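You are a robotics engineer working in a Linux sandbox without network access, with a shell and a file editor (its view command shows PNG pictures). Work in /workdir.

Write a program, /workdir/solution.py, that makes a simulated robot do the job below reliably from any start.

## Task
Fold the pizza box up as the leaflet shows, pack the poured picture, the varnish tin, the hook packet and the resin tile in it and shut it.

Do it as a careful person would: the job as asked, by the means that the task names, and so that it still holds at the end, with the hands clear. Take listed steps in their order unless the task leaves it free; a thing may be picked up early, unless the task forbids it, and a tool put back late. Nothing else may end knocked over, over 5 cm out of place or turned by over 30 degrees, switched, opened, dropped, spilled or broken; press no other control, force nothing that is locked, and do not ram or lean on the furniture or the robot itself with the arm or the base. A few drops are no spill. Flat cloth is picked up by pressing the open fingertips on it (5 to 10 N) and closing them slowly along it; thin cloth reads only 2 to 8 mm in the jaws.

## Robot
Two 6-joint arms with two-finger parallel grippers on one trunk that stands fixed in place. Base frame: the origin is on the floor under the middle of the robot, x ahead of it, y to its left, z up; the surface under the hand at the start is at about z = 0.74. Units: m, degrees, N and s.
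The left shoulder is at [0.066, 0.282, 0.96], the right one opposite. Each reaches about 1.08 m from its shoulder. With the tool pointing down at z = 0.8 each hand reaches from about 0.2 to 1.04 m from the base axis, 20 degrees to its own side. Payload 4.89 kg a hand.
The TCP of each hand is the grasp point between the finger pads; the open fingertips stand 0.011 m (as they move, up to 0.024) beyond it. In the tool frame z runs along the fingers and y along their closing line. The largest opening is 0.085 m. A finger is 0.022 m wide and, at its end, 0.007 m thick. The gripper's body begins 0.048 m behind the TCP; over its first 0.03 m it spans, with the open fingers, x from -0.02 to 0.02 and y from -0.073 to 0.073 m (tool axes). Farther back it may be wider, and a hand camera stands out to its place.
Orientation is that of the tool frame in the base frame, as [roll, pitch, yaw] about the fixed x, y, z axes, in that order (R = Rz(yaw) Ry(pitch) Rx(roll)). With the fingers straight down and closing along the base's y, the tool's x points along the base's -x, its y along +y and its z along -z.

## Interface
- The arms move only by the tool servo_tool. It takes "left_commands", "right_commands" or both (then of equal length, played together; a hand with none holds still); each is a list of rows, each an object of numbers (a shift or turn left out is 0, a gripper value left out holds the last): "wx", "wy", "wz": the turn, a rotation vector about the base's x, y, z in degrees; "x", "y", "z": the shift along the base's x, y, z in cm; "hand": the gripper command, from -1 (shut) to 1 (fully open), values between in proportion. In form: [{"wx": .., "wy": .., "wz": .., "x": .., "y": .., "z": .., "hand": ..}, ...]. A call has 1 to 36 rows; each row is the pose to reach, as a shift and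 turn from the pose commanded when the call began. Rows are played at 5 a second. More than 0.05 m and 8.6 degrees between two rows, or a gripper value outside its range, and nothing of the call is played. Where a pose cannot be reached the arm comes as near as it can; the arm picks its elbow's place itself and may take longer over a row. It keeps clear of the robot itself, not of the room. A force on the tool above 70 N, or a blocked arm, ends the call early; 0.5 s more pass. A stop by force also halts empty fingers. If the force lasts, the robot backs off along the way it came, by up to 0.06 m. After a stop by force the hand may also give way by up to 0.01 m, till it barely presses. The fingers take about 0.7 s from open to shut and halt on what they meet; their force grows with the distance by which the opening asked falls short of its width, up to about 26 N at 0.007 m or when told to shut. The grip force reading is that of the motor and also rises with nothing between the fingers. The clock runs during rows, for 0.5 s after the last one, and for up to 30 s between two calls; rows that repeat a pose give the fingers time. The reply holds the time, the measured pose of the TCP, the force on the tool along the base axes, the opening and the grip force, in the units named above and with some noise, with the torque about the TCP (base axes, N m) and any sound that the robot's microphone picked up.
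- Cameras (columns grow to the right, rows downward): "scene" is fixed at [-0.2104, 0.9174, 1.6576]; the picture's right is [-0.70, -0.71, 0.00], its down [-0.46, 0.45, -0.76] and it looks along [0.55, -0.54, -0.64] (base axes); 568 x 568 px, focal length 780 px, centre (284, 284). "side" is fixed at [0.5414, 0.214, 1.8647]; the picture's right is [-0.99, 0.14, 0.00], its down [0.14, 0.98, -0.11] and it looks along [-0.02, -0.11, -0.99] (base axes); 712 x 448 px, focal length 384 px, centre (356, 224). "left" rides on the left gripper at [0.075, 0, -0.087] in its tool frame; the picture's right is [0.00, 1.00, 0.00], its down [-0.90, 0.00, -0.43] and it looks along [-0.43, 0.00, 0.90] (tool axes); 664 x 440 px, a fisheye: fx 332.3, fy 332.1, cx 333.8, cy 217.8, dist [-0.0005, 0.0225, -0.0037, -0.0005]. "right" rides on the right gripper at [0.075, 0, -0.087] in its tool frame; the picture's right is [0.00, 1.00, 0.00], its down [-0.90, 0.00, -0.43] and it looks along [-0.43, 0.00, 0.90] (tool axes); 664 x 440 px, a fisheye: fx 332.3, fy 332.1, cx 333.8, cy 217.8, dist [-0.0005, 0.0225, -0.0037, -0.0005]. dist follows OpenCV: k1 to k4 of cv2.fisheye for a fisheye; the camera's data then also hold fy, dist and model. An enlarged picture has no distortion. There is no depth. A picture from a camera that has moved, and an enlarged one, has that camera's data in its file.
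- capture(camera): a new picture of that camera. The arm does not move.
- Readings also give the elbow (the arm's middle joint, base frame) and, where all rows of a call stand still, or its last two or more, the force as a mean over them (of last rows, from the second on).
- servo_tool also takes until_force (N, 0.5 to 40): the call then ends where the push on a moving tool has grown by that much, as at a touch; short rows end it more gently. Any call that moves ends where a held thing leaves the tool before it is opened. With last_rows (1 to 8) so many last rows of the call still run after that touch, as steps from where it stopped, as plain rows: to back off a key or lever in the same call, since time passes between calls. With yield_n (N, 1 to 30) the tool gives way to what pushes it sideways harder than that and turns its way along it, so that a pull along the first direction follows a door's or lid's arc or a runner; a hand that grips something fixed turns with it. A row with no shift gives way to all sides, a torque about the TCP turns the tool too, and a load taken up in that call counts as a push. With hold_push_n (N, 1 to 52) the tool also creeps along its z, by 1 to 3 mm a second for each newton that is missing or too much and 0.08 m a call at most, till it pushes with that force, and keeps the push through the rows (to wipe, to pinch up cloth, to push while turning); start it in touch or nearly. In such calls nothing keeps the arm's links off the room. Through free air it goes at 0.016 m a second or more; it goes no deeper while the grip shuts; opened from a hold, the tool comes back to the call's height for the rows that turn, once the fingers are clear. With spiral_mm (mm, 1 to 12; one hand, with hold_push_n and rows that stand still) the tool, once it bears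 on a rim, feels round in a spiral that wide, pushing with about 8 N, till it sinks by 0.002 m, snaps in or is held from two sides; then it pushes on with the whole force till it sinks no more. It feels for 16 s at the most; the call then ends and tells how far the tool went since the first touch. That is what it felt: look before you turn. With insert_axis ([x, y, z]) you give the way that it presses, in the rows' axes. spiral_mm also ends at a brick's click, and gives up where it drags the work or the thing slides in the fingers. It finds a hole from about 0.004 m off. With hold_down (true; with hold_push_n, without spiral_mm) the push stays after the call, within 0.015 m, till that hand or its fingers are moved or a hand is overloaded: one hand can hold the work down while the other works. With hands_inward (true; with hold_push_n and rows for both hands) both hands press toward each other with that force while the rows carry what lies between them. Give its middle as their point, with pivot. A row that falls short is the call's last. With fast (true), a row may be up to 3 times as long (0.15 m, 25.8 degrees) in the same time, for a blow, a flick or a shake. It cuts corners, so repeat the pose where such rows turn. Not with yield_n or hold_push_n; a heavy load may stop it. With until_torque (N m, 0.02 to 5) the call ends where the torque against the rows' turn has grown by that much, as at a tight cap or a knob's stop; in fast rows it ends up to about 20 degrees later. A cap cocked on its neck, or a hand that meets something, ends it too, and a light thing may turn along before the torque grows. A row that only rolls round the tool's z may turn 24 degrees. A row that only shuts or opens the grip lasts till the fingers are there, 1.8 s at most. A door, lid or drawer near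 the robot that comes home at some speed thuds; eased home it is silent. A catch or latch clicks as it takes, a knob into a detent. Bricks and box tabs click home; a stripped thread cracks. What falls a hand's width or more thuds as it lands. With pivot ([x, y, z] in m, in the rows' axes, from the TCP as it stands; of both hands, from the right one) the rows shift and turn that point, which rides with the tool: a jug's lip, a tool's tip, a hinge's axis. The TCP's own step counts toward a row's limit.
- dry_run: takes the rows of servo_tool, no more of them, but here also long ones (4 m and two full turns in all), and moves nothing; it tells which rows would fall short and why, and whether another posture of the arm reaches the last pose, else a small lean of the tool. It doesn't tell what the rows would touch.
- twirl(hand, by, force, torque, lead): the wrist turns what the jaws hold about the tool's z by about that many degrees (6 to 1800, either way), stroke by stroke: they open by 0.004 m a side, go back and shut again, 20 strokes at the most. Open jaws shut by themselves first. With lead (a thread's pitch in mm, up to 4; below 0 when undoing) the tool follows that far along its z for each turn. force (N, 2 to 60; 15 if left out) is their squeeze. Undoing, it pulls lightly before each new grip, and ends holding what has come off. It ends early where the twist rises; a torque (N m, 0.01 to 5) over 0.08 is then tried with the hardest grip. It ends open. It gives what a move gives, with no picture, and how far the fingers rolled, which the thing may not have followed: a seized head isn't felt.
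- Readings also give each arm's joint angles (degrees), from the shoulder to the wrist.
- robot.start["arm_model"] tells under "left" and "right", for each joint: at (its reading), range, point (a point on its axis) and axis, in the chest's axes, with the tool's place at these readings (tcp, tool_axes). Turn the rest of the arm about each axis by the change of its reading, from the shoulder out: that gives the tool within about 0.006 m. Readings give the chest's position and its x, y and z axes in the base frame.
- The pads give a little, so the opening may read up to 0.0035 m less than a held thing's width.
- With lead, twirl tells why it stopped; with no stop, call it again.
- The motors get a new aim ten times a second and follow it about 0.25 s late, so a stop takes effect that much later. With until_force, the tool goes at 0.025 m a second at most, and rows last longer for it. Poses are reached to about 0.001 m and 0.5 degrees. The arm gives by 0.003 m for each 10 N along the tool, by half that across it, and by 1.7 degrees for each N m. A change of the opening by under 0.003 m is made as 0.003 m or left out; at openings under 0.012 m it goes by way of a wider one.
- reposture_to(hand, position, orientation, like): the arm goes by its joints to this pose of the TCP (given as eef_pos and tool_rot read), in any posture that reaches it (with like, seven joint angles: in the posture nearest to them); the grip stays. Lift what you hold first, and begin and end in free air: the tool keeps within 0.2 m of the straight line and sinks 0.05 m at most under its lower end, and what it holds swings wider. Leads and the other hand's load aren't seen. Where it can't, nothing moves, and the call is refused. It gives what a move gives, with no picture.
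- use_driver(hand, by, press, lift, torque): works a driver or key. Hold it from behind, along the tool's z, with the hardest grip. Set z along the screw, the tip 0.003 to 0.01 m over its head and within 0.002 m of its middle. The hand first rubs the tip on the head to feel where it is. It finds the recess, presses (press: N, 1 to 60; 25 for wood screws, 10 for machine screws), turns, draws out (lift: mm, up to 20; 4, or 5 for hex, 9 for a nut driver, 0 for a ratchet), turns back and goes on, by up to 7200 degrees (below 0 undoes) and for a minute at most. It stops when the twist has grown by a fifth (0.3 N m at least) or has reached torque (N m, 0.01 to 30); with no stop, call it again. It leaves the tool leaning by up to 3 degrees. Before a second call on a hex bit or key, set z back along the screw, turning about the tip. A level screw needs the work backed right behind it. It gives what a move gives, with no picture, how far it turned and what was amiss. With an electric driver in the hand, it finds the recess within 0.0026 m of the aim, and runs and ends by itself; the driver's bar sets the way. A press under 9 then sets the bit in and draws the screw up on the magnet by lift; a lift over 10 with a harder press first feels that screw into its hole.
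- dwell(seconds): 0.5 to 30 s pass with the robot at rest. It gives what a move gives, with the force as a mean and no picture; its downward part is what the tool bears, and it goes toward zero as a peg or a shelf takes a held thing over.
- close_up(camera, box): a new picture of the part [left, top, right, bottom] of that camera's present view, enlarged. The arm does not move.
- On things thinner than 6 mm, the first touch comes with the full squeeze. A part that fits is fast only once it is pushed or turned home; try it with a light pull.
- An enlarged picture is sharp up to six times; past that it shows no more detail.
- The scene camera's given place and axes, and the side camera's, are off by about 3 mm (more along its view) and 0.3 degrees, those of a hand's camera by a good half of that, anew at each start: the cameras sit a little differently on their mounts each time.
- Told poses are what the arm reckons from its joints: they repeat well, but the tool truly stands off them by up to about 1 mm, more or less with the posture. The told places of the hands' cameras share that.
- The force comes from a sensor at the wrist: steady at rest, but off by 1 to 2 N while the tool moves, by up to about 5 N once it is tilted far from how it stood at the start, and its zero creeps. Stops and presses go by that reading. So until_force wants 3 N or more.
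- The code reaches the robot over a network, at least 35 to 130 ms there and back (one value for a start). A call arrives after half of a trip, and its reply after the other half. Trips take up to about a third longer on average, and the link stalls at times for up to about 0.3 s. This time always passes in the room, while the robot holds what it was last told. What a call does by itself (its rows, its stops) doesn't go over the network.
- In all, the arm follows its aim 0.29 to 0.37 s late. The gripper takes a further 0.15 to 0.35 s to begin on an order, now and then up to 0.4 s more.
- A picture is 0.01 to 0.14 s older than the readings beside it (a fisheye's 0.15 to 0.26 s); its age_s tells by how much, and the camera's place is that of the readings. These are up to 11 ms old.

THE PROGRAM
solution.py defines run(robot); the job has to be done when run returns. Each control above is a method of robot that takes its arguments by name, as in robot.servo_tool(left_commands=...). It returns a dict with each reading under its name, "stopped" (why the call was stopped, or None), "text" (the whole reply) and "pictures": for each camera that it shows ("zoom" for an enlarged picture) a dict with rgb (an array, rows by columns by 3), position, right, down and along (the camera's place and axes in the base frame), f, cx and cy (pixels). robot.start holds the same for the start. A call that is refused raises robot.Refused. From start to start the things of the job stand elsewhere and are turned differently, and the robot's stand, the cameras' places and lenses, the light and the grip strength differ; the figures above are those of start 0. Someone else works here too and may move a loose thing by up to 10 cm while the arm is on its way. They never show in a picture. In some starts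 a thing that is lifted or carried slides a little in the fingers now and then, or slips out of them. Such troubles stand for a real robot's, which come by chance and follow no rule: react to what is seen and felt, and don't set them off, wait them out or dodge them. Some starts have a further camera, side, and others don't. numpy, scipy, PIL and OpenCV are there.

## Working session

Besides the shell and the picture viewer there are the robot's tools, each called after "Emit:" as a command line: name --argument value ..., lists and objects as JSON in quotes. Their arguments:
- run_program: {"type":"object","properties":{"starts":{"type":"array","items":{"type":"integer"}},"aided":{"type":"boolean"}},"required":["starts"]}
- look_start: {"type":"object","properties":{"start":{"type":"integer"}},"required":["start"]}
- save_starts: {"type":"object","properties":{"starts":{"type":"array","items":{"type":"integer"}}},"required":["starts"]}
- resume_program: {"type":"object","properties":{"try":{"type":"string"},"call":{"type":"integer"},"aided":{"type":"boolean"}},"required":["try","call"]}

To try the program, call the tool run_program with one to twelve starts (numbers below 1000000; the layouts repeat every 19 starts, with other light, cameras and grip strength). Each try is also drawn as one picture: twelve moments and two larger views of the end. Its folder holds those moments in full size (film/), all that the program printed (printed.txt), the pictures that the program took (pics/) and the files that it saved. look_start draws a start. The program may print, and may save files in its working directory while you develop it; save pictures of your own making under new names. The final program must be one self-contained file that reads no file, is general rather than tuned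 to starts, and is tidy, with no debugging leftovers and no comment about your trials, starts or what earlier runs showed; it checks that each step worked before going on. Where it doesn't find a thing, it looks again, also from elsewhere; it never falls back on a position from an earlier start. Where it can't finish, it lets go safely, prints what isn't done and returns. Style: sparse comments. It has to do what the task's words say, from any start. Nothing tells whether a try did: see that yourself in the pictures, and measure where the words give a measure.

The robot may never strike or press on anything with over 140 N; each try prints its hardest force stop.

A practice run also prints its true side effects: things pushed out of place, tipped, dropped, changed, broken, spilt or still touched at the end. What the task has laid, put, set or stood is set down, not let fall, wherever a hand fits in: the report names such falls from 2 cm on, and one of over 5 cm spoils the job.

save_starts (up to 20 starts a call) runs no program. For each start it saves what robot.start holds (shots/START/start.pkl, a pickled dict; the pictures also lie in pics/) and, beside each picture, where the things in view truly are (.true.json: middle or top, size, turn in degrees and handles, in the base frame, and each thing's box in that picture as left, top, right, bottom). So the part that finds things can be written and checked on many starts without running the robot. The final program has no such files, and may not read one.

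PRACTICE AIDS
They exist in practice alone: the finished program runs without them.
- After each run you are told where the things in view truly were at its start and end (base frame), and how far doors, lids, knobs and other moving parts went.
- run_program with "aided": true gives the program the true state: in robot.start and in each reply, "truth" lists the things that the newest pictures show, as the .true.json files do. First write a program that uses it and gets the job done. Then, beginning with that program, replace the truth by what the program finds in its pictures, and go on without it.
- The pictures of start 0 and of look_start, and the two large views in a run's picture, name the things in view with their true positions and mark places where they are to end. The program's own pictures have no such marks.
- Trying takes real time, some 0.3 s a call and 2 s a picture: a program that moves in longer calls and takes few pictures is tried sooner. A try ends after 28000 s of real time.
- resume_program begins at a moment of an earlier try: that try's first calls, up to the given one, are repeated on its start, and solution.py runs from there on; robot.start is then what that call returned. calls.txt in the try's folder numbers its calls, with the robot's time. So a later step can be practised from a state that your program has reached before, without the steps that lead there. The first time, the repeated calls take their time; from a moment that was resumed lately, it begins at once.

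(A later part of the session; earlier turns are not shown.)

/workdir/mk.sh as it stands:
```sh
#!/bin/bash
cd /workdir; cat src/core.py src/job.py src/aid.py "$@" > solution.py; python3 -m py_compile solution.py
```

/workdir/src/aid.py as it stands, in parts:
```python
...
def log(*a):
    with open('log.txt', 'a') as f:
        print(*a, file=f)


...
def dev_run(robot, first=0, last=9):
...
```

Emit:
run_program --starts '[0,3,10,12]' --aided true

```text
start 0: the program ran to its end; ended at 117 s after 77 calls; force stops 0; side effects: none; picture: runs/033_start0/film.png
truly, at the start (base frame, m): pizza box middle [0.536, 0.169, 0.741], turned 173.0 degrees; poured picture middle [0.559, 0.478, 0.748], turned -149.0 degrees; pizza box inside top [0.536, 0.168, 0.743], turned 173.0 degrees; varnish tin middle [0.674, 0.45, 0.749], turned -86.0 degrees; hook packet middle [0.693, -0.201, 0.749], turned 59.0 degrees; resin tile middle [0.459, -0.274, 0.748], turned -9.0 degrees; pizza box wall top middle [0.554, 0.316, 0.741], turned to -0.0 degrees (shut 90.0, open 0.0); pizza box front wall middle [0.551, 0.289, 0.741], turned to -0.0 degrees (shut 90.0, open 0.0); pizza box inner wall middle [0.558, 0.343, 0.741], turned to 0.0 degrees (shut 90.0, open 0.0); pizza box right front ear middle [0.436, 0.305, 0.741], turned to -0.0 degrees (shut 90.0, open 0.0); pizza box left front ear middle [0.666, 0.277, 0.741], turned to -0.0 degrees (shut 90.0, open 0.0); pizza box right side middle [0.421, 0.184, 0.741], turned to 0.0 degrees (shut 90.0, open 0.0); pizza box left side middle [0.651, 0.155, 0.741], turned to 0.0 degrees (shut 90.0, open 0.0); pizza box lid flap middle [0.493, -0.175, 0.741], turned to 0.0 degrees (shut 90.0, open 0.0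); pizza box lid middle [0.507, -0.065, 0.741], turned to 0.0 degrees (shut 90.0, open 0.0); pizza box left lid wing middle [0.612, -0.081, 0.741], turned to 0.0 degrees (shut 90.0, open 0.0)
truly, at the end (base frame, m): pizza box middle [0.466, 0.145, 0.742], turned 180.0 degrees; poured picture middle [0.559, 0.478, 0.748], turned -149.0 degrees; pizza box inside top [0.466, 0.143, 0.743], turned 180.0 degrees; varnish tin middle [0.674, 0.45, 0.749], turned -86.0 degrees; hook packet middle [0.693, -0.201, 0.749], turned 59.0 degrees; resin tile middle [0.481, -0.32, 0.748], turned 0.0 degrees; pizza box back wall middle [0.466, 0.024, 0.742], turned to 0.0 degrees (shut 90.0, open 0.0); pizza box front wall middle [0.466, 0.266, 0.742], turned to 0.0 degrees (shut 90.0, open 0.0); pizza box left side middle [0.555, 0.145, 0.766], turned to 95.4 degrees (shut 90.0, open 0.0); pizza box right side middle [0.376, 0.145, 0.766], turned to 93.2 degrees (shut 90.0, open 0.0); pizza box left back ear middle [0.574, 0.032, 0.767], turned to -44.5 degrees (shut 90.0, open 0.0); pizza box right back ear middle [0.358, 0.032, 0.766], turned to -42.3 degrees (shut 90.0, open 0.0); pizza box wall top middle [0.467, 0.293, 0.742], turned to 0.0 degrees (shut 90.0, open 0.0); pizza box left front ear middle [0.576, 0.259, 0.767], turned to -44.5 degrees (shut 90.0, open 0.0); pizza box right front ear middle [0.357, 0.26, 0.767], turned to -42.2 degrees (shut 90.0, open 0.0); pizza box inner wall middle [0.467, 0.32, 0.742], turned to 0.0 degrees (shut 90.0, open 0.0)
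truly, parts that move: pizza box wall top turns from 90 (shut) to 0 (open) degrees: -0 at the start, -0 to -0 on the way, 0 at the end; pizza box front wall turns from 90 (shut) to 0 (open) degrees: -0 at the start, -0 to 0.2 on the way, 0 at the end; pizza box inner wall turns from 90 (shut) to 0 (open) degrees: 0 at the start, 0 to 0 on the way, 0 at the end; pizza box right front ear turns from 90 (shut) to 0 (open) degrees: -0 at the start, -77.6 to -0 on the way, -42.2 at the end; pizza box left front ear turns from 90 (shut) to 0 (open) degrees: -0 at the start, -78.7 to 0.2 on the way, -44.5 at the end; pizza box right side turns from 90 (shut) to 0 (open) degrees: 0 at the start, 0 to 160.8 on the way, 93.2 at the end; pizza box left side turns from 90 (shut) to 0 (open) degrees: 0 at the start, 0 to 160.8 on the way, 95.4 at the end; pizza box lid flap turns from 90 (shut) to 0 (open) degrees: 0 at the start, 0 to 0 on the way, 0 at the end

start 3: the program ran to its end; ended at 160 s after 119 calls; force stops 0; side effects: none; picture: runs/033_start3/film.png
truly, at the start (base frame, m): pizza box middle [0.616, -0.046, 0.741], turned -21.0 degrees; poured picture middle [0.546, 0.368, 0.748], turned -71.0 degrees; pizza box inside top [0.617, -0.044, 0.743], turned -21.0 degrees; varnish tin middle [0.489, 0.203, 0.749], turned -123.0 degrees; hook packet middle [0.47, -0.244, 0.749], turned 25.0 degrees; resin tile middle [0.861, -0.472, 0.748], turned 10.0 degrees; pizza box right front ear middle [0.681, -0.201, 0.741], turned to -0.0 degrees (shut 90.0, open 0.0); pizza box left lid wing middle [0.601, 0.216, 0.741], turned to 0.0 degrees (shut 90.0, open 0.0); pizza box inner wall middle [0.554, -0.21, 0.741], turned to 0.0 degrees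 (shut 90.0, open 0.0); pizza box left back ear middle [0.55, 0.107, 0.741], turned to 0.0 degrees (shut 90.0, open 0.0); pizza box wall top middle [0.564, -0.184, 0.741], turned to -0.0 degrees (shut 90.0, open 0.0); pizza box front wall middle [0.573, -0.159, 0.741], turned to -0.0 degrees (shut 90.0, open 0.0); pizza box lid middle [0.699, 0.175, 0.741], turned to 0.0 degrees (shut 90.0, open 0.0); pizza box back wall middle [0.659, 0.067, 0.741], turned to -0.0 degrees (shut 90.0, open 0.0); pizza box lid flap middle [0.738, 0.279, 0.741], turned to 0.0 degrees (shut 90.0, open 0.0); pizza box right side middle [0.724, -0.087, 0.741], turned to 0.0 degrees (shut 90.0, open 0.0)
truly, at the end (base frame, m): pizza box middle [0.517, -0.048, 0.742], turned 0.0 degrees; poured picture middle [0.549, 0.42, 0.748], turned -90.0 degrees; pizza box inside top [0.517, -0.047, 0.743], turned 0.0 degrees; varnish tin middle [0.69, 0.42, 0.749], turned -105.0 degrees; hook packet middle [0.529, -0.34, 0.749], turned 90.0 degrees; resin tile middle [0.861, -0.472, 0.748], turned 10.0 degrees; pizza box back wall middle [0.517, 0.072, 0.742], turned to 0.0 degrees (shut 90.0, open 0.0); pizza box left side middle [0.428, -0.049, 0.766], turned to 95.6 degrees (shut 90.0, open 0.0); pizza box front wall middle [0.517, -0.169, 0.742], turned to 0.0 degrees (shut 90.0, open 0.0); pizza box right side middle [0.606, -0.048, 0.766], turned to 95.3 degrees (shut 90.0, open 0.0); pizza box left back ear middle [0.408, 0.064, 0.767], turned to -44.7 degrees (shut 90.0, open 0.0); pizza box right back ear middle [0.625, 0.064, 0.767], turned to -44.5 degrees (shut 90.0, open 0.0); pizza box wall top middle [0.517, -0.197, 0.742], turned to 0.0 degrees (shut 90.0, open 0.0); pizza box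 right front ear middle [0.627, -0.162, 0.767], turned to -44.5 degrees (shut 90.0, open 0.0); pizza box left front ear middle [0.408, -0.163, 0.767], turned to -44.7 degrees (shut 90.0, open 0.0); pizza box inner wall middle [0.517, -0.224, 0.742], turned to 0.0 degrees (shut 90.0, open 0.0)
truly, parts that move: pizza box right front ear turns from 90 (shut) to 0 (open) degrees: -0 at the start, -78.9 to -0 on the way, -44.5 at the end; pizza box left lid wing turns from 90 (shut) to 0 (open) degrees: 0 at the start, 0 to 0 on the way, 0 at the end; pizza box inner wall turns from 90 (shut) to 0 (open) degrees: 0 at the start, 0 to 0 on the way, 0 at the end; pizza box left back ear turns from 90 (shut) to 0 (open) degrees: 0 at the start, -78.9 to 0 on the way, -44.7 at the end; pizza box wall top turns from 90 (shut) to 0 (open) degrees: -0 at the start, -0 to -0 on the way, 0 at the end; pizza box front wall turns from 90 (shut) to 0 (open) degrees: -0 at the start, -0 to 0.1 on the way, 0 at the end; pizza box lid turns from 90 (shut) to 0 (open) degrees: 0 at the start, 0 to 0 on the way, -0 at the end; pizza box back wall turns from 90 (shut) to 0 (open) degrees: -0 at the start, -0 to -0 on the way, 0 at the end

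start 10: the program ran to its end; ended at 152 s after 99 calls; force stops 0; side effects: none; picture: runs/033_start10/film.png
truly, at the start (base frame, m): pizza box middle [0.727, -0.042, 0.741], turned -169.0 degrees; poured picture middle [0.888, 0.25, 0.748], turned -120.0 degrees; pizza box inside top [0.727, -0.044, 0.743], turned -169.0 degrees; varnish tin middle [0.685, 0.256, 0.749], turned -22.0 degrees; hook packet middle [0.917, -0.485, 0.749], turned -19.0 degrees; resin tile middle [0.73, -0.478, 0.748], turned 67.0 degrees; pizza box right lid wing middle [0.667, -0.297, 0.741], turned to 0.0 degrees (shut 90.0, open 0.0); pizza box inner wall middle [0.695, 0.13, 0.741], turned to 0.0 degrees (shut 90.0, open 0.0); pizza box wall top middle [0.7, 0.103, 0.741], turned to -0.0 degrees (shut 90.0, open 0.0); pizza box front wall middle [0.705, 0.076, 0.741], turned to -0.0 degrees (shut 90.0, open 0.0); pizza box right back ear middle [0.636, -0.182, 0.741], turned to 0.0 degrees (shut 90.0, open 0.0); pizza box right front ear middle [0.591, 0.057, 0.741], turned to -0.0 degrees (shut 90.0, open 0.0); pizza box left front ear middle [0.818, 0.099, 0.741], turned to -0.0 degrees (shut 90.0, open 0.0); pizza box lid middle [0.771, -0.275, 0.741], turned to 0.0 degrees (shut 90.0, open 0.0); pizza box lid flap middle [0.791, -0.384, 0.741], turned to 0.0 degrees (shut 90.0, open 0.0); pizza box back wall middle [0.749, -0.161, 0.741], turned to -0.0 degrees (shut 90.0, open 0.0)
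truly, at the end (base frame, m): pizza box middle [0.667, 0.044, 0.741], turned 179.0 degrees; poured picture middle [0.88, 0.339, 0.748], turned -90.0 degrees; pizza box inside top [0.667, 0.042, 0.743], turned 179.0 degrees; varnish tin middle [0.68, 0.341, 0.749], turned -12.0 degrees; hook packet middle [0.917, -0.485, 0.749], turned -19.0 degrees; resin tile middle [0.73, -0.478, 0.748], turned 67.0 degrees; pizza box back wall middle [0.665, -0.077, 0.741], turned to 0.0 degrees (shut 90.0, open 0.0); pizza box front wall middle [0.669, 0.164, 0.742], turned to 0.0 degrees (shut 90.0, open 0.0); pizza box right side middle [0.578, 0.045, 0.766], turned to 95.3 degrees (shut 90.0, open 0.0); pizza box left side middle [0.756, 0.042, 0.766], turned to 95.2 degrees (shut 90.0, open 0.0); pizza box right back ear middle [0.557, -0.067, 0.767], turned to -44.6 degrees (shut 90.0, open 0.0); pizza box left back ear middle [0.773, -0.071, 0.767], turned to -44.5 degrees (shut 90.0, open 0.0); pizza box wall top middle [0.669, 0.192, 0.742], turned to 0.0 degrees (shut 90.0, open 0.0); pizza box left front ear middle [0.778, 0.156, 0.767], turned to -44.5 degrees (shut 90.0, open 0.0); pizza box right front ear middle [0.559, 0.159, 0.767], turned to -44.6 degrees (shut 90.0, open 0.0); pizza box inner wall middle [0.67, 0.219, 0.742], turned to 0.0 degrees (shut 90.0, open 0.0)
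truly, parts that move: pizza box right lid wing turns from 90 (shut) to 0 (open) degrees: 0 at the start, 0 to 0 on the way, 0 at the end; pizza box inner wall turns from 90 (shut) to 0 (open) degrees: 0 at the start, 0 to 0 on the way, 0 at the end; pizza box wall top turns from 90 (shut) to 0 (open) degrees: -0 at the start, -0 to -0 on the way, 0 at the end; pizza box front wall turns from 90 (shut) to 0 (open) degrees: -0 at the start, -0 to 0.1 on the way, 0 at the end; pizza box right back ear turns from 90 (shut) to 0 (open) degrees: 0 at the start, -78.9 to 0 on the way, -44.6 at the end; pizza box right front ear turns from 90 (shut) to 0 (open) degrees: -0 at the start, -78.9 to -0 on the way, -44.6 at the end; pizza box left front ear turns from 90 (shut) to 0 (open) degrees: -0 at the start, -78.9 to 0.1 on the way, -44.5 at the end; pizza box lid turns from 90 (shut) to 0 (open) degrees: 0 at the start, 0 to 0 on the way, -0 at the end

start 12: the program ran to its end; ended at 122 s after 81 calls; force stops 0; side effects: none; picture: runs/033_start12/film.png
truly, at the start (base frame, m): pizza box middle [0.636, 0.018, 0.741], turned 149.0 degrees; poured picture middle [0.694, 0.407, 0.748], turned -167.0 degrees; pizza box inside top [0.636, 0.016, 0.743], turned 149.0 degrees; varnish tin middle [0.56, 0.235, 0.749], turned 115.0 degrees; hook packet middle [0.898, -0.411, 0.749], turned -38.0 degrees; resin tile middle [0.887, -0.314, 0.748], turned 135.0 degrees; pizza box left lid wing middle [0.603, -0.242, 0.741], turned to 0.0 degrees (shut 90.0, open 0.0); pizza box left back ear middle [0.673, -0.145, 0.741], turned to 0.0 degrees (shut 90.0, open 0.0); pizza box right front ear middle [0.601, 0.182, 0.741], turned to -0.0 degrees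 (shut 90.0, open 0.0); pizza box lid flap middle [0.457, -0.28, 0.741], turned to 0.0 degrees (shut 90.0, open 0.0); pizza box lid middle [0.514, -0.185, 0.741], turned to 0.0 degrees (shut 90.0, open 0.0); pizza box right side middle [0.537, 0.077, 0.741], turned to 0.0 degrees (shut 90.0, open 0.0); pizza box front wall middle [0.699, 0.121, 0.741], turned to -0.0 degrees (shut 90.0, open 0.0); pizza box back wall middle [0.574, -0.086, 0.741], turned to -0.0 degrees (shut 90.0, open 0.0); pizza box wall top middle [0.713, 0.145, 0.741], turned to -0.0 degrees (shut 90.0, open 0.0); pizza box inner wall middle [0.727, 0.168, 0.741], turned to 0.0 degrees (shut 90.0, open 0.0)
truly, at the end (base frame, m): pizza box middle [0.566, 0.02, 0.742], turned 180.0 degrees; poured picture middle [0.694, 0.407, 0.748], turned -167.0 degrees; pizza box inside top [0.566, 0.018, 0.743], turned 180.0 degrees; varnish tin middle [0.581, 0.319, 0.749], turned 121.0 degrees; hook packet middle [0.898, -0.411, 0.749], turned -38.0 degrees; resin tile middle [0.887, -0.314, 0.748], turned 135.0 degrees; pizza box back wall middle [0.565, -0.101, 0.742], turned to 0.0 degrees (shut 90.0, open 0.0); pizza box front wall middle [0.566, 0.141, 0.742], turned to 0.0 degrees (shut 90.0, open 0.0); pizza box right side middle [0.476, 0.02, 0.766], turned to 95.5 degrees (shut 90.0, open 0.0); pizza box left side middle [0.655, 0.02, 0.766], turned to 95.5 degrees (shut 90.0, open 0.0); pizza box right back ear middle [0.457, -0.092, 0.767], turned to -44.8 degrees (shut 90.0, open 0.0); pizza box left back ear middle [0.674, -0.093, 0.767], turned to -44.7 degrees (shut 90.0, open 0.0); pizza box wall top middle [0.566, 0.168, 0.742], turned to 0.0 degrees (shut 90.0, open 0.0); pizza box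 left front ear middle [0.676, 0.134, 0.767], turned to -44.7 degrees (shut 90.0, open 0.0); pizza box right front ear middle [0.456, 0.134, 0.767], turned to -44.8 degrees (shut 90.0, open 0.0); pizza box inner wall middle [0.566, 0.195, 0.742], turned to 0.0 degrees (shut 90.0, open 0.0)
truly, parts that move: pizza box left lid wing turns from 90 (shut) to 0 (open) degrees: 0 at the start, 0 to 0 on the way, 0 at the end; pizza box left back ear turns from 90 (shut) to 0 (open) degrees: 0 at the start, -78.9 to 0.1 on the way, -44.7 at the end; pizza box right front ear turns from 90 (shut) to 0 (open) degrees: -0 at the start, -78.9 to -0 on the way, -44.8 at the end; pizza box lid flap turns from 90 (shut) to 0 (open) degrees: 0 at the start, 0 to 0 on the way, 0 at the end; pizza box lid turns from 90 (shut) to 0 (open) degrees: 0 at the start, 0 to 0 on the way, -0 at the end; pizza box right side turns from 90 (shut) to 0 (open) degrees: 0 at the start, 0 to 161.5 on the way, 95.5 at the end; pizza box front wall turns from 90 (shut) to 0 (open) degrees: -0 at the start, -0 to 0.1 on the way, 0 at the end; pizza box back wall turns from 90 (shut) to 0 (open) degrees: -0 at the start, -0 to -0 on the way, 0 at the end
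```

```bash
cd /workdir; ./L
```

```text
#### /workdir/runs/033_start0
edge 0.38 box [0.536 0.169 0.74 ] -97.01650174472292
8 seen   box[0 0]y0 
== make_room
  item tile ('[-22 449 8]', 88, 0)
  item tile ('[-22 449 8]', 88, 0)
20 gripped tile L[-23 449 25]f[0 0 1]w42  box[0 0]y0 
  held tile ('[-0 -0 17]', 0) w42
27 down L[4 492 25]f[0 0 1]w42  box[0 0]y0 ['stopped in row 7 (right hand): the force on the tool changed by as much as was asked; the commanded pose now lies on the']
  item tile ('[5 492 8]', 97, 0)
== draw_blank
37 notch F[103 -165 24]f[-1 1 5]w0 L[96 340 24]f[-0 1 3]w0  box[0 0]y0 
41 drawn F[10 -140 24]f[4 -1 6]w0 L[64 364 23]f[1 -2 3]w0  box[-69 32]y7 
45 seen   box[-2 -5]y0 
== fold_sides
54 hold L[0 65 23]f[-5 3 49]w45  box[1 -1]y-1 
58 seen L[0 65 23]f[-5 3 49]w45  box[1 -1]y-1 
66 under F[-106 -51 49]f[-7 -4 0]w41 L[1 66 23]f[-2 2 48]w45 rs=43 box[4 0]y-0 
70 over F[-42 -50 25]f[-22 -0 17]w48 L[3 66 23]f[1 2 47]w45 rbe=-78 rfe=-78 rs=161 box[8 0]y-1 
84 seen L[3 66 23]f[2 2 49]w45 rbe=-42 rfe=-42 rs=93 box[8 0]y-1 
92 pried F[108 -52 50]f[12 -4 2]w43 L[-4 66 23]f[-1 3 50]w45 ls=34 rbe=-42 rs=93 box[-2 0]y0 
98 under F[107 -50 51]f[11 0 2]w42 L[-4 66 23]f[-2 3 50]w46 ls=44 rbe=-42 rs=93 box[-3 0]y1 
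102 over F[44 -50 30]f[16 1 19]w46 L[-5 66 23]f[-2 2 50]w46 lbe=-78 lfe=-78 ls=161 rbe=-42 rfe=-42 rs=93 box[-4 0]y1 
114 seen L[-5 66 23]f[-3 2 50]w46 lbe=-44 lfe=-44 ls=96 rbe=-42 rfe=-42 rs=93 box[-5 0]y1 
#### /workdir/runs/033_start10
edge 0.5800000000000001 box [ 0.727 -0.042  0.74 ] -79.44481856705119
10 seen   box[0 0]y0 
== make_room
  item picture ('[212 -258 8]', -41, 0)
  item picture ('[212 -258 8]', -41, 0)
24 gripped picture F[212 -257 24]f[-0 -0 0]w50  box[0 0]y0 
  held picture ('[1 -0 16]', 0) w50
32 down F[221 -347 24]f[-0 -0 0]w50  box[0 0]y0 ['stopped in row 7 (left hand): the force on the tool changed by as much as was asked; the commanded pose now lies on the ']
  item picture ('[220 -347 8]', -11, 0)
  item tin ('[13 -301 9]', 57, 0)
  item tin ('[13 -301 9]', 57, 0)
50 gripped tin F[13 -301 25]f[0 -0 0]w45  box[0 0]y0 
  held tin ('[-1 0 18]', 0) w45
58 down F[23 -385 28]f[0 -0 1]w45  box[0 0]y0 ['stopped in row 6 (left hand): the force on the tool changed by as much as was asked; the commanded pose now lies on the ']
  item tin ('[24 -385 9]', 67, 0)
== draw_blank
69 notch F[103 -165 24]f[-1 -1 5]w0 L[95 340 24]f[0 0 2]w0  box[0 0]y0 
73 drawn F[82 -246 24]f[-0 3 5]w0 L[-19 249 24]f[1 2 2]w0  box[-47 -96]y-11 
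78 seen   box[-2 6]y0 
== fold_sides
87 hold L[0 65 24]f[-6 2 50]w45  box[-0 -1]y0 
92 seen L[0 65 24]f[-6 2 49]w45  box[-0 -1]y0 
100 under F[-103 -50 48]f[-5 -4 -3]w41 L[3 66 23]f[-2 2 47]w45 rs=45 box[6 1]y-1 
105 over F[-41 -49 29]f[-23 -4 25]w47 L[3 66 23]f[-1 4 49]w45 rbe=-79 rfe=-79 rs=162 box[7 1]y-1 
119 seen L[4 66 23]f[3 3 48]w45 rbe=-45 rfe=-45 rs=95 box[9 1]y-2 
127 pried F[107 -52 51]f[12 -5 2]w42 L[-4 65 23]f[-1 3 50]w45 ls=34 rbe=-45 rs=95 box[-2 0]y1 
132 under F[104 -51 50]f[5 -1 -1]w41 L[-4 65 23]f[-1 3 50]w45 ls=48 rbe=-45 rs=95 box[-3 0]y1 
136 over F[43 -50 32]f[15 0 20]w45 L[-5 65 23]f[-1 3 50]w45 lbe=-76 lfe=-77 ls=161 rbe=-45 rfe=-45 rs=95 box[-3 0]y1 
149 seen L[-5 65 23]f[-2 2 50]w45 lbe=-44 lfe=-44 ls=95 rbe=-45 rfe=-45 rs=95 box[-4 0]y1 
#### /workdir/runs/033_start12
edge 0.48 box [0.636 0.018 0.74 ] -121.02368933397311
9 seen   box[0 0]y0 
== make_room
  item tin ('[-177 -147 9]', -124, 0)
  item tin ('[-177 -147 9]', -124, 0)
20 gripped tin F[-177 -146 25]f[0 -0 0]w45  box[0 0]y0 
  held tin ('[-1 0 16]', 0) w45
26 down F[-203 -230 25]f[0 1 1]w45  box[0 0]y0 ['stopped in row 7 (left hand): the force on the tool changed by as much as was asked; the commanded pose now lies on the ']
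  item tin ('[-202 -230 9]', -118, 0)
== draw_blank
40 seen   box[27 -11]y12 
46 notch F[103 -166 24]f[0 -0 4]w0 L[95 341 24]f[-0 -0 2]w0  box[0 0]y0 
50 drawn F[-60 -160 24]f[3 0 6]w0 L[101 320 24]f[-0 2 3]w0  box[-99 27]y19 
54 seen   box[-2 -2]y0 
== fold_sides
62 hold L[1 65 24]f[-5 4 51]w44  box[0 -1]y-0 
67 seen L[1 65 24]f[-5 3 51]w44  box[0 -1]y-0 
74 under F[-105 -51 48]f[-7 -1 -2]w42 L[2 66 24]f[-3 3 50]w44 rs=44 box[4 0]y-1 
78 over F[-42 -50 29]f[-24 -3 25]w48 L[1 66 24]f[-2 2 48]w44 rbe=-79 rfe=-79 rs=162 box[5 0]y-1 
90 seen L[3 66 24]f[0 2 49]w44 rbe=-45 rfe=-45 rs=96 box[8 1]y-1 
98 pried F[107 -52 51]f[12 -4 2]w42 L[-3 65 24]f[-1 2 50]w44 ls=35 rbe=-45 rs=96 box[-3 0]y2 
103 under F[104 -51 49]f[7 -2 -0]w41 L[-4 65 24]f[-2 2 50]w44 ls=47 rbe=-45 rs=96 box[-3 0]y2 
107 over F[43 -50 31]f[16 1 21]w46 L[-4 65 24]f[-2 2 50]w44 lbe=-78 lfe=-78 ls=161 rbe=-45 rfe=-45 rs=96 box[-4 0]y2 
119 seen L[-4 65 24]f[-2 2 50]w44 lbe=-45 lfe=-45 ls=96 rbe=-45 rfe=-45 rs=96 box[-4 0]y2 
#### /workdir/runs/033_start3
edge 0.43 box [ 0.616 -0.046  0.74 ] 69.46441025241896
8 seen   box[0 0]y-0 
== make_room
  item picture ('[-211 363 8]', -140, 0)
  item picture ('[-211 363 8]', -140, 0)
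19 gripped picture L[-210 363 24]f[0 0 0]w50  box[0 0]y-0 
  held picture ('[0 1 16]', 0) w50
26 down L[-225 413 25]f[0 -0 1]w50  box[0 0]y-0 ['stopped in row 6 (left hand): the force on the tool changed by as much as was asked; the commanded pose now lies on the ']
  item picture ('[-226 413 8]', -159, 0)
  item tin ('[-206 189 9]', 168, 0)
  item tin ('[-206 189 9]', 168, 0)
42 gripped tin L[-206 188 25]f[0 0 0]w45  box[0 0]y-0 
  held tin ('[0 0 15]', 0) w45
50 down L[-94 462 25]f[1 -0 -0]w45  box[0 0]y-0 ['stopped in row 7 (left hand): the force on the tool changed by as much as was asked; the commanded pose now lies on the ']
  item tin ('[-94 462 9]', -174, 0)
  item hooks ('[-67 -237 9]', -44, 0)
  item hooks ('[-67 -237 9]', -44, 0)
65 gripped hooks F[-67 -237 22]f[-1 -1 0]w59  box[0 0]y-0 
  held hooks ('[1 0 12]', 0) w59
73 down F[22 -306 22]f[-1 -1 0]w59  box[0 0]y-0 ['stopped in row 7 (right hand): the force on the tool changed by as much as was asked; the commanded pose now lies on the']
  item hooks ('[22 -306 9]', 21, 0)
== draw_blank
83 notch F[104 -166 24]f[-2 -1 6]w0 L[96 340 24]f[-1 0 4]w0  box[0 0]y-0 
88 drawn F[56 -157 24]f[1 -0 5]w0 L[-129 315 24]f[3 -0 6]w0  box[-94 -39]y21 
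92 seen   box[-2 -3]y0 
== fold_sides
102 hold L[1 65 24]f[-6 3 51]w43  box[0 0]y0 
106 seen L[1 65 24]f[-6 3 51]w43  box[0 0]y0 
113 under F[-104 -51 48]f[-4 -0 -5]w41 L[2 65 24]f[-2 2 49]w43 ls=44 box[5 1]y1 
117 over F[-41 -50 31]f[-25 -4 30]w45 L[2 65 24]f[-1 2 49]w43 lbe=-79 lfe=-79 ls=162 box[6 1]y1 
129 seen L[4 65 24]f[2 3 50]w44 lbe=-45 lfe=-45 ls=96 box[9 1]y1 
136 pried F[108 -51 50]f[12 -3 2]w42 L[-4 64 24]f[-2 3 51]w43 lbe=-45 ls=96 rs=33 box[-3 0]y-2 
141 under F[104 -51 49]f[5 -1 0]w41 L[-4 64 24]f[-2 3 51]w43 lbe=-45 ls=96 rs=47 box[-3 -1]y-2 
145 over F[44 -49 32]f[16 2 21]w44 L[-4 64 24]f[-2 2 51]w43 lbe=-45 lfe=-45 ls=96 rbe=-77 rfe=-77 rs=161 box[-4 -1]y-2 
157 seen L[-5 64 24]f[-2 2 52]w44 lbe=-45 lfe=-45 ls=96 rbe=-44 rfe=-44 rs=95 box[-4 -1]y-2 
```

```bash
cd /workdir && cat > src/x.py <<'E'

def run(robot):
    dev_run(robot, 0, 9)
E
cat > L <<'E'
#!/bin/bash
# L [start] [from-stage] [to-stage] [run]: log of the newest run
r=${4:-$(ls /workdir/runs | tail -1 | cut -c1-3)}
for d in /workdir/runs/${r}_start${1:-*}; do echo "#### $d"; sed -n "/== ${2:-make}/,/== ${3:-XXX}/p" $d/log.txt | cut -c1-${W:-200}; done
E
./mk.sh src/x.py
```

```text
(no output)
```

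Emit:
run_program --starts '[0,10]' --aided true

```text
start 0: the program ran to its end; ended at 694 s after 393 calls; force stops 2, the hardest at 82 N; side effects: none; picture: runs/034_start0/film.png
truly, at the start (base frame, m): pizza box middle [0.536, 0.169, 0.741], turned 173.0 degrees; poured picture middle [0.559, 0.478, 0.748], turned -149.0 degrees; pizza box inside top [0.536, 0.168, 0.743], turned 173.0 degrees; varnish tin middle [0.674, 0.45, 0.749], turned -86.0 degrees; hook packet middle [0.693, -0.201, 0.749], turned 59.0 degrees; resin tile middle [0.459, -0.274, 0.748], turned -9.0 degrees; pizza box wall top middle [0.554, 0.316, 0.741], turned to -0.0 degrees (shut 90.0, open 0.0); pizza box front wall middle [0.551, 0.289, 0.741], turned to -0.0 degrees (shut 90.0, open 0.0); pizza box inner wall middle [0.558, 0.343, 0.741], turned to 0.0 degrees (shut 90.0, open 0.0); pizza box right front ear middle [0.436, 0.305, 0.741], turned to -0.0 degrees (shut 90.0, open 0.0); pizza box left front ear middle [0.666, 0.277, 0.741], turned to -0.0 degrees (shut 90.0, open 0.0); pizza box right side middle [0.421, 0.184, 0.741], turned to 0.0 degrees (shut 90.0, open 0.0); pizza box left side middle [0.651, 0.155, 0.741], turned to 0.0 degrees (shut 90.0, open 0.0); pizza box lid flap middle [0.493, -0.175, 0.741], turned to 0.0 degrees (shut 90.0, open 0.0); pizza box lid middle [0.507, -0.065, 0.741], turned to 0.0 degrees (shut 90.0, open 0.0); pizza box left lid wing middle [0.612, -0.081, 0.741], turned to 0.0 degrees (shut 90.0, open 0.0)
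truly, at the end (base frame, m): pizza box middle [0.472, 0.149, 0.742], turned 180.0 degrees; varnish tin middle [0.424, 0.172, 0.752], turned -105.0 degrees; pizza box lid flap middle [0.473, 0.233, 0.808], turned to 87.8 degrees (shut 90.0, open 0.0); pizza box lid middle [0.472, 0.139, 0.808], turned to 81.8 degrees (shut 90.0, open 0.0); pizza box wall top middle [0.473, 0.243, 0.789], turned to 95.0 degrees (shut 90.0, open 0.0); pizza box front wall middle [0.473, 0.246, 0.766], turned to 89.4 degrees (shut 90.0, open 0.0); pizza box right lid wing middle [0.385, 0.147, 0.791], turned to 90.1 degrees (shut 90.0, open 0.0); pizza box left lid wing middle [0.559, 0.146, 0.791], turned to 90.2 degrees (shut 90.0, open 0.0); pizza box right side middle [0.381, 0.15, 0.766], turned to 90.0 degrees (shut 90.0, open 0.0); pizza box left side middle [0.564, 0.149, 0.766], turned to 89.8 degrees (shut 90.0, open 0.0); pizza box back wall middle [0.472, 0.051, 0.766], turned to 86.2 degrees (shut 90.0, open 0.0); box leaflet middle [0.91, 0.196, 0.873], turned -92.0 degrees
truly, parts that move: pizza box wall top turns from 90 (shut) to 0 (open) degrees: -0 at the start, -1.3 to 98.1 on the way, 95 at the end; pizza box front wall turns from 90 (shut) to 0 (open) degrees: -0 at the start, -0.3 to 90.6 on the way, 89.4 at the end; pizza box inner wall turns from 90 (shut) to 0 (open) degrees: 0 at the start, -1 to 109.4 on the way, 84.7 at the end; pizza box right front ear turns from 90 (shut) to 0 (open) degrees: -0 at the start, -78.9 to 147 on the way, 89.6 at the end; pizza box left front ear turns from 90 (shut) to 0 (open) degrees: -0 at the start, -78.6 to 146.6 on the way, 89.6 at the end; pizza box right side turns from 90 (shut) to 0 (open) degrees: 0 at the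 start, 0 to 161.2 on the way, 90 at the end; pizza box left side turns from 90 (shut) to 0 (open) degrees: 0 at the start, 0 to 161 on the way, 89.8 at the end; pizza box lid flap turns from 90 (shut) to 0 (open) degrees: 0 at the start, 0 to 100.8 on the way, 87.8 at the end

start 10: the program ran to its end; ended at 767 s after 415 calls; force stops 0; side effects: none; picture: runs/034_start10/film.png
truly, at the start (base frame, m): pizza box middle [0.727, -0.042, 0.741], turned -169.0 degrees; poured picture middle [0.888, 0.25, 0.748], turned -120.0 degrees; pizza box inside top [0.727, -0.044, 0.743], turned -169.0 degrees; varnish tin middle [0.685, 0.256, 0.749], turned -22.0 degrees; hook packet middle [0.917, -0.485, 0.749], turned -19.0 degrees; resin tile middle [0.73, -0.478, 0.748], turned 67.0 degrees; pizza box right lid wing middle [0.667, -0.297, 0.741], turned to 0.0 degrees (shut 90.0, open 0.0); pizza box inner wall middle [0.695, 0.13, 0.741], turned to 0.0 degrees (shut 90.0, open 0.0); pizza box wall top middle [0.7, 0.103, 0.741], turned to -0.0 degrees (shut 90.0, open 0.0); pizza box front wall middle [0.705, 0.076, 0.741], turned to -0.0 degrees (shut 90.0, open 0.0); pizza box right back ear middle [0.636, -0.182, 0.741], turned to 0.0 degrees (shut 90.0, open 0.0); pizza box right front ear middle [0.591, 0.057, 0.741], turned to -0.0 degrees (shut 90.0, open 0.0); pizza box left front ear middle [0.818, 0.099, 0.741], turned to -0.0 degrees (shut 90.0, open 0.0); pizza box lid middle [0.771, -0.275, 0.741], turned to 0.0 degrees (shut 90.0, open 0.0); pizza box lid flap middle [0.791, -0.384, 0.741], turned to 0.0 degrees (shut 90.0, open 0.0); pizza box back wall middle [0.749, -0.161, 0.741], turned to -0.0 degrees (shut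 90.0, open 0.0)
truly, at the end (base frame, m): pizza box inside top [0.671, 0.046, 0.743], turned 179.0 degrees; pizza box wall top middle [0.672, 0.141, 0.789], turned to 93.2 degrees (shut 90.0, open 0.0); pizza box lid middle [0.671, 0.04, 0.79], turned to 92.3 degrees (shut 90.0, open 0.0); pizza box lid flap middle [0.672, 0.133, 0.771], turned to 87.2 degrees (shut 90.0, open 0.0); pizza box inner wall middle [0.672, 0.137, 0.766], turned to 85.9 degrees (shut 90.0, open 0.0); pizza box front wall middle [0.672, 0.144, 0.766], turned to 89.4 degrees (shut 90.0, open 0.0); pizza box right lid wing middle [0.584, 0.044, 0.771], turned to 89.3 degrees (shut 90.0, open 0.0); pizza box left lid wing middle [0.758, 0.043, 0.771], turned to 89.9 degrees (shut 90.0, open 0.0); pizza box right side middle [0.58, 0.048, 0.766], turned to 90.1 degrees (shut 90.0, open 0.0); pizza box left side middle [0.763, 0.047, 0.766], turned to 90.1 degrees (shut 90.0, open 0.0); pizza box back wall middle [0.671, -0.05, 0.766], turned to 87.3 degrees (shut 90.0, open 0.0)
truly, parts that move: pizza box right lid wing turns from 90 (shut) to 0 (open) degrees: 0 at the start, 0 to 152.1 on the way, 89.3 at the end; pizza box inner wall turns from 90 (shut) to 0 (open) degrees: 0 at the start, -1.1 to 109.2 on the way, 85.9 at the end; pizza box wall top turns from 90 (shut) to 0 (open) degrees: -0 at the start, -1.5 to 98.2 on the way, 93.2 at the end; pizza box front wall turns from 90 (shut) to 0 (open) degrees: -0 at the start, -0.6 to 90.6 on the way, 89.4 at the end; pizza box right back ear turns from 90 (shut) to 0 (open) degrees: 0 at the start, -78.9 to 146 on the way, 89.4 at the end; pizza box right front ear turns from 90 (shut) to 0 (open) degrees: -0 at the start, -78.9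 to 145.8 on the way, 89.6 at the end; pizza box left front ear turns from 90 (shut) to 0 (open) degrees: -0 at the start, -78.9 to 146.6 on the way, 89.6 at the end; pizza box lid turns from 90 (shut) to 0 (open) degrees: 0 at the start, 0 to 92.3 on the way, 92.3 at the end
```

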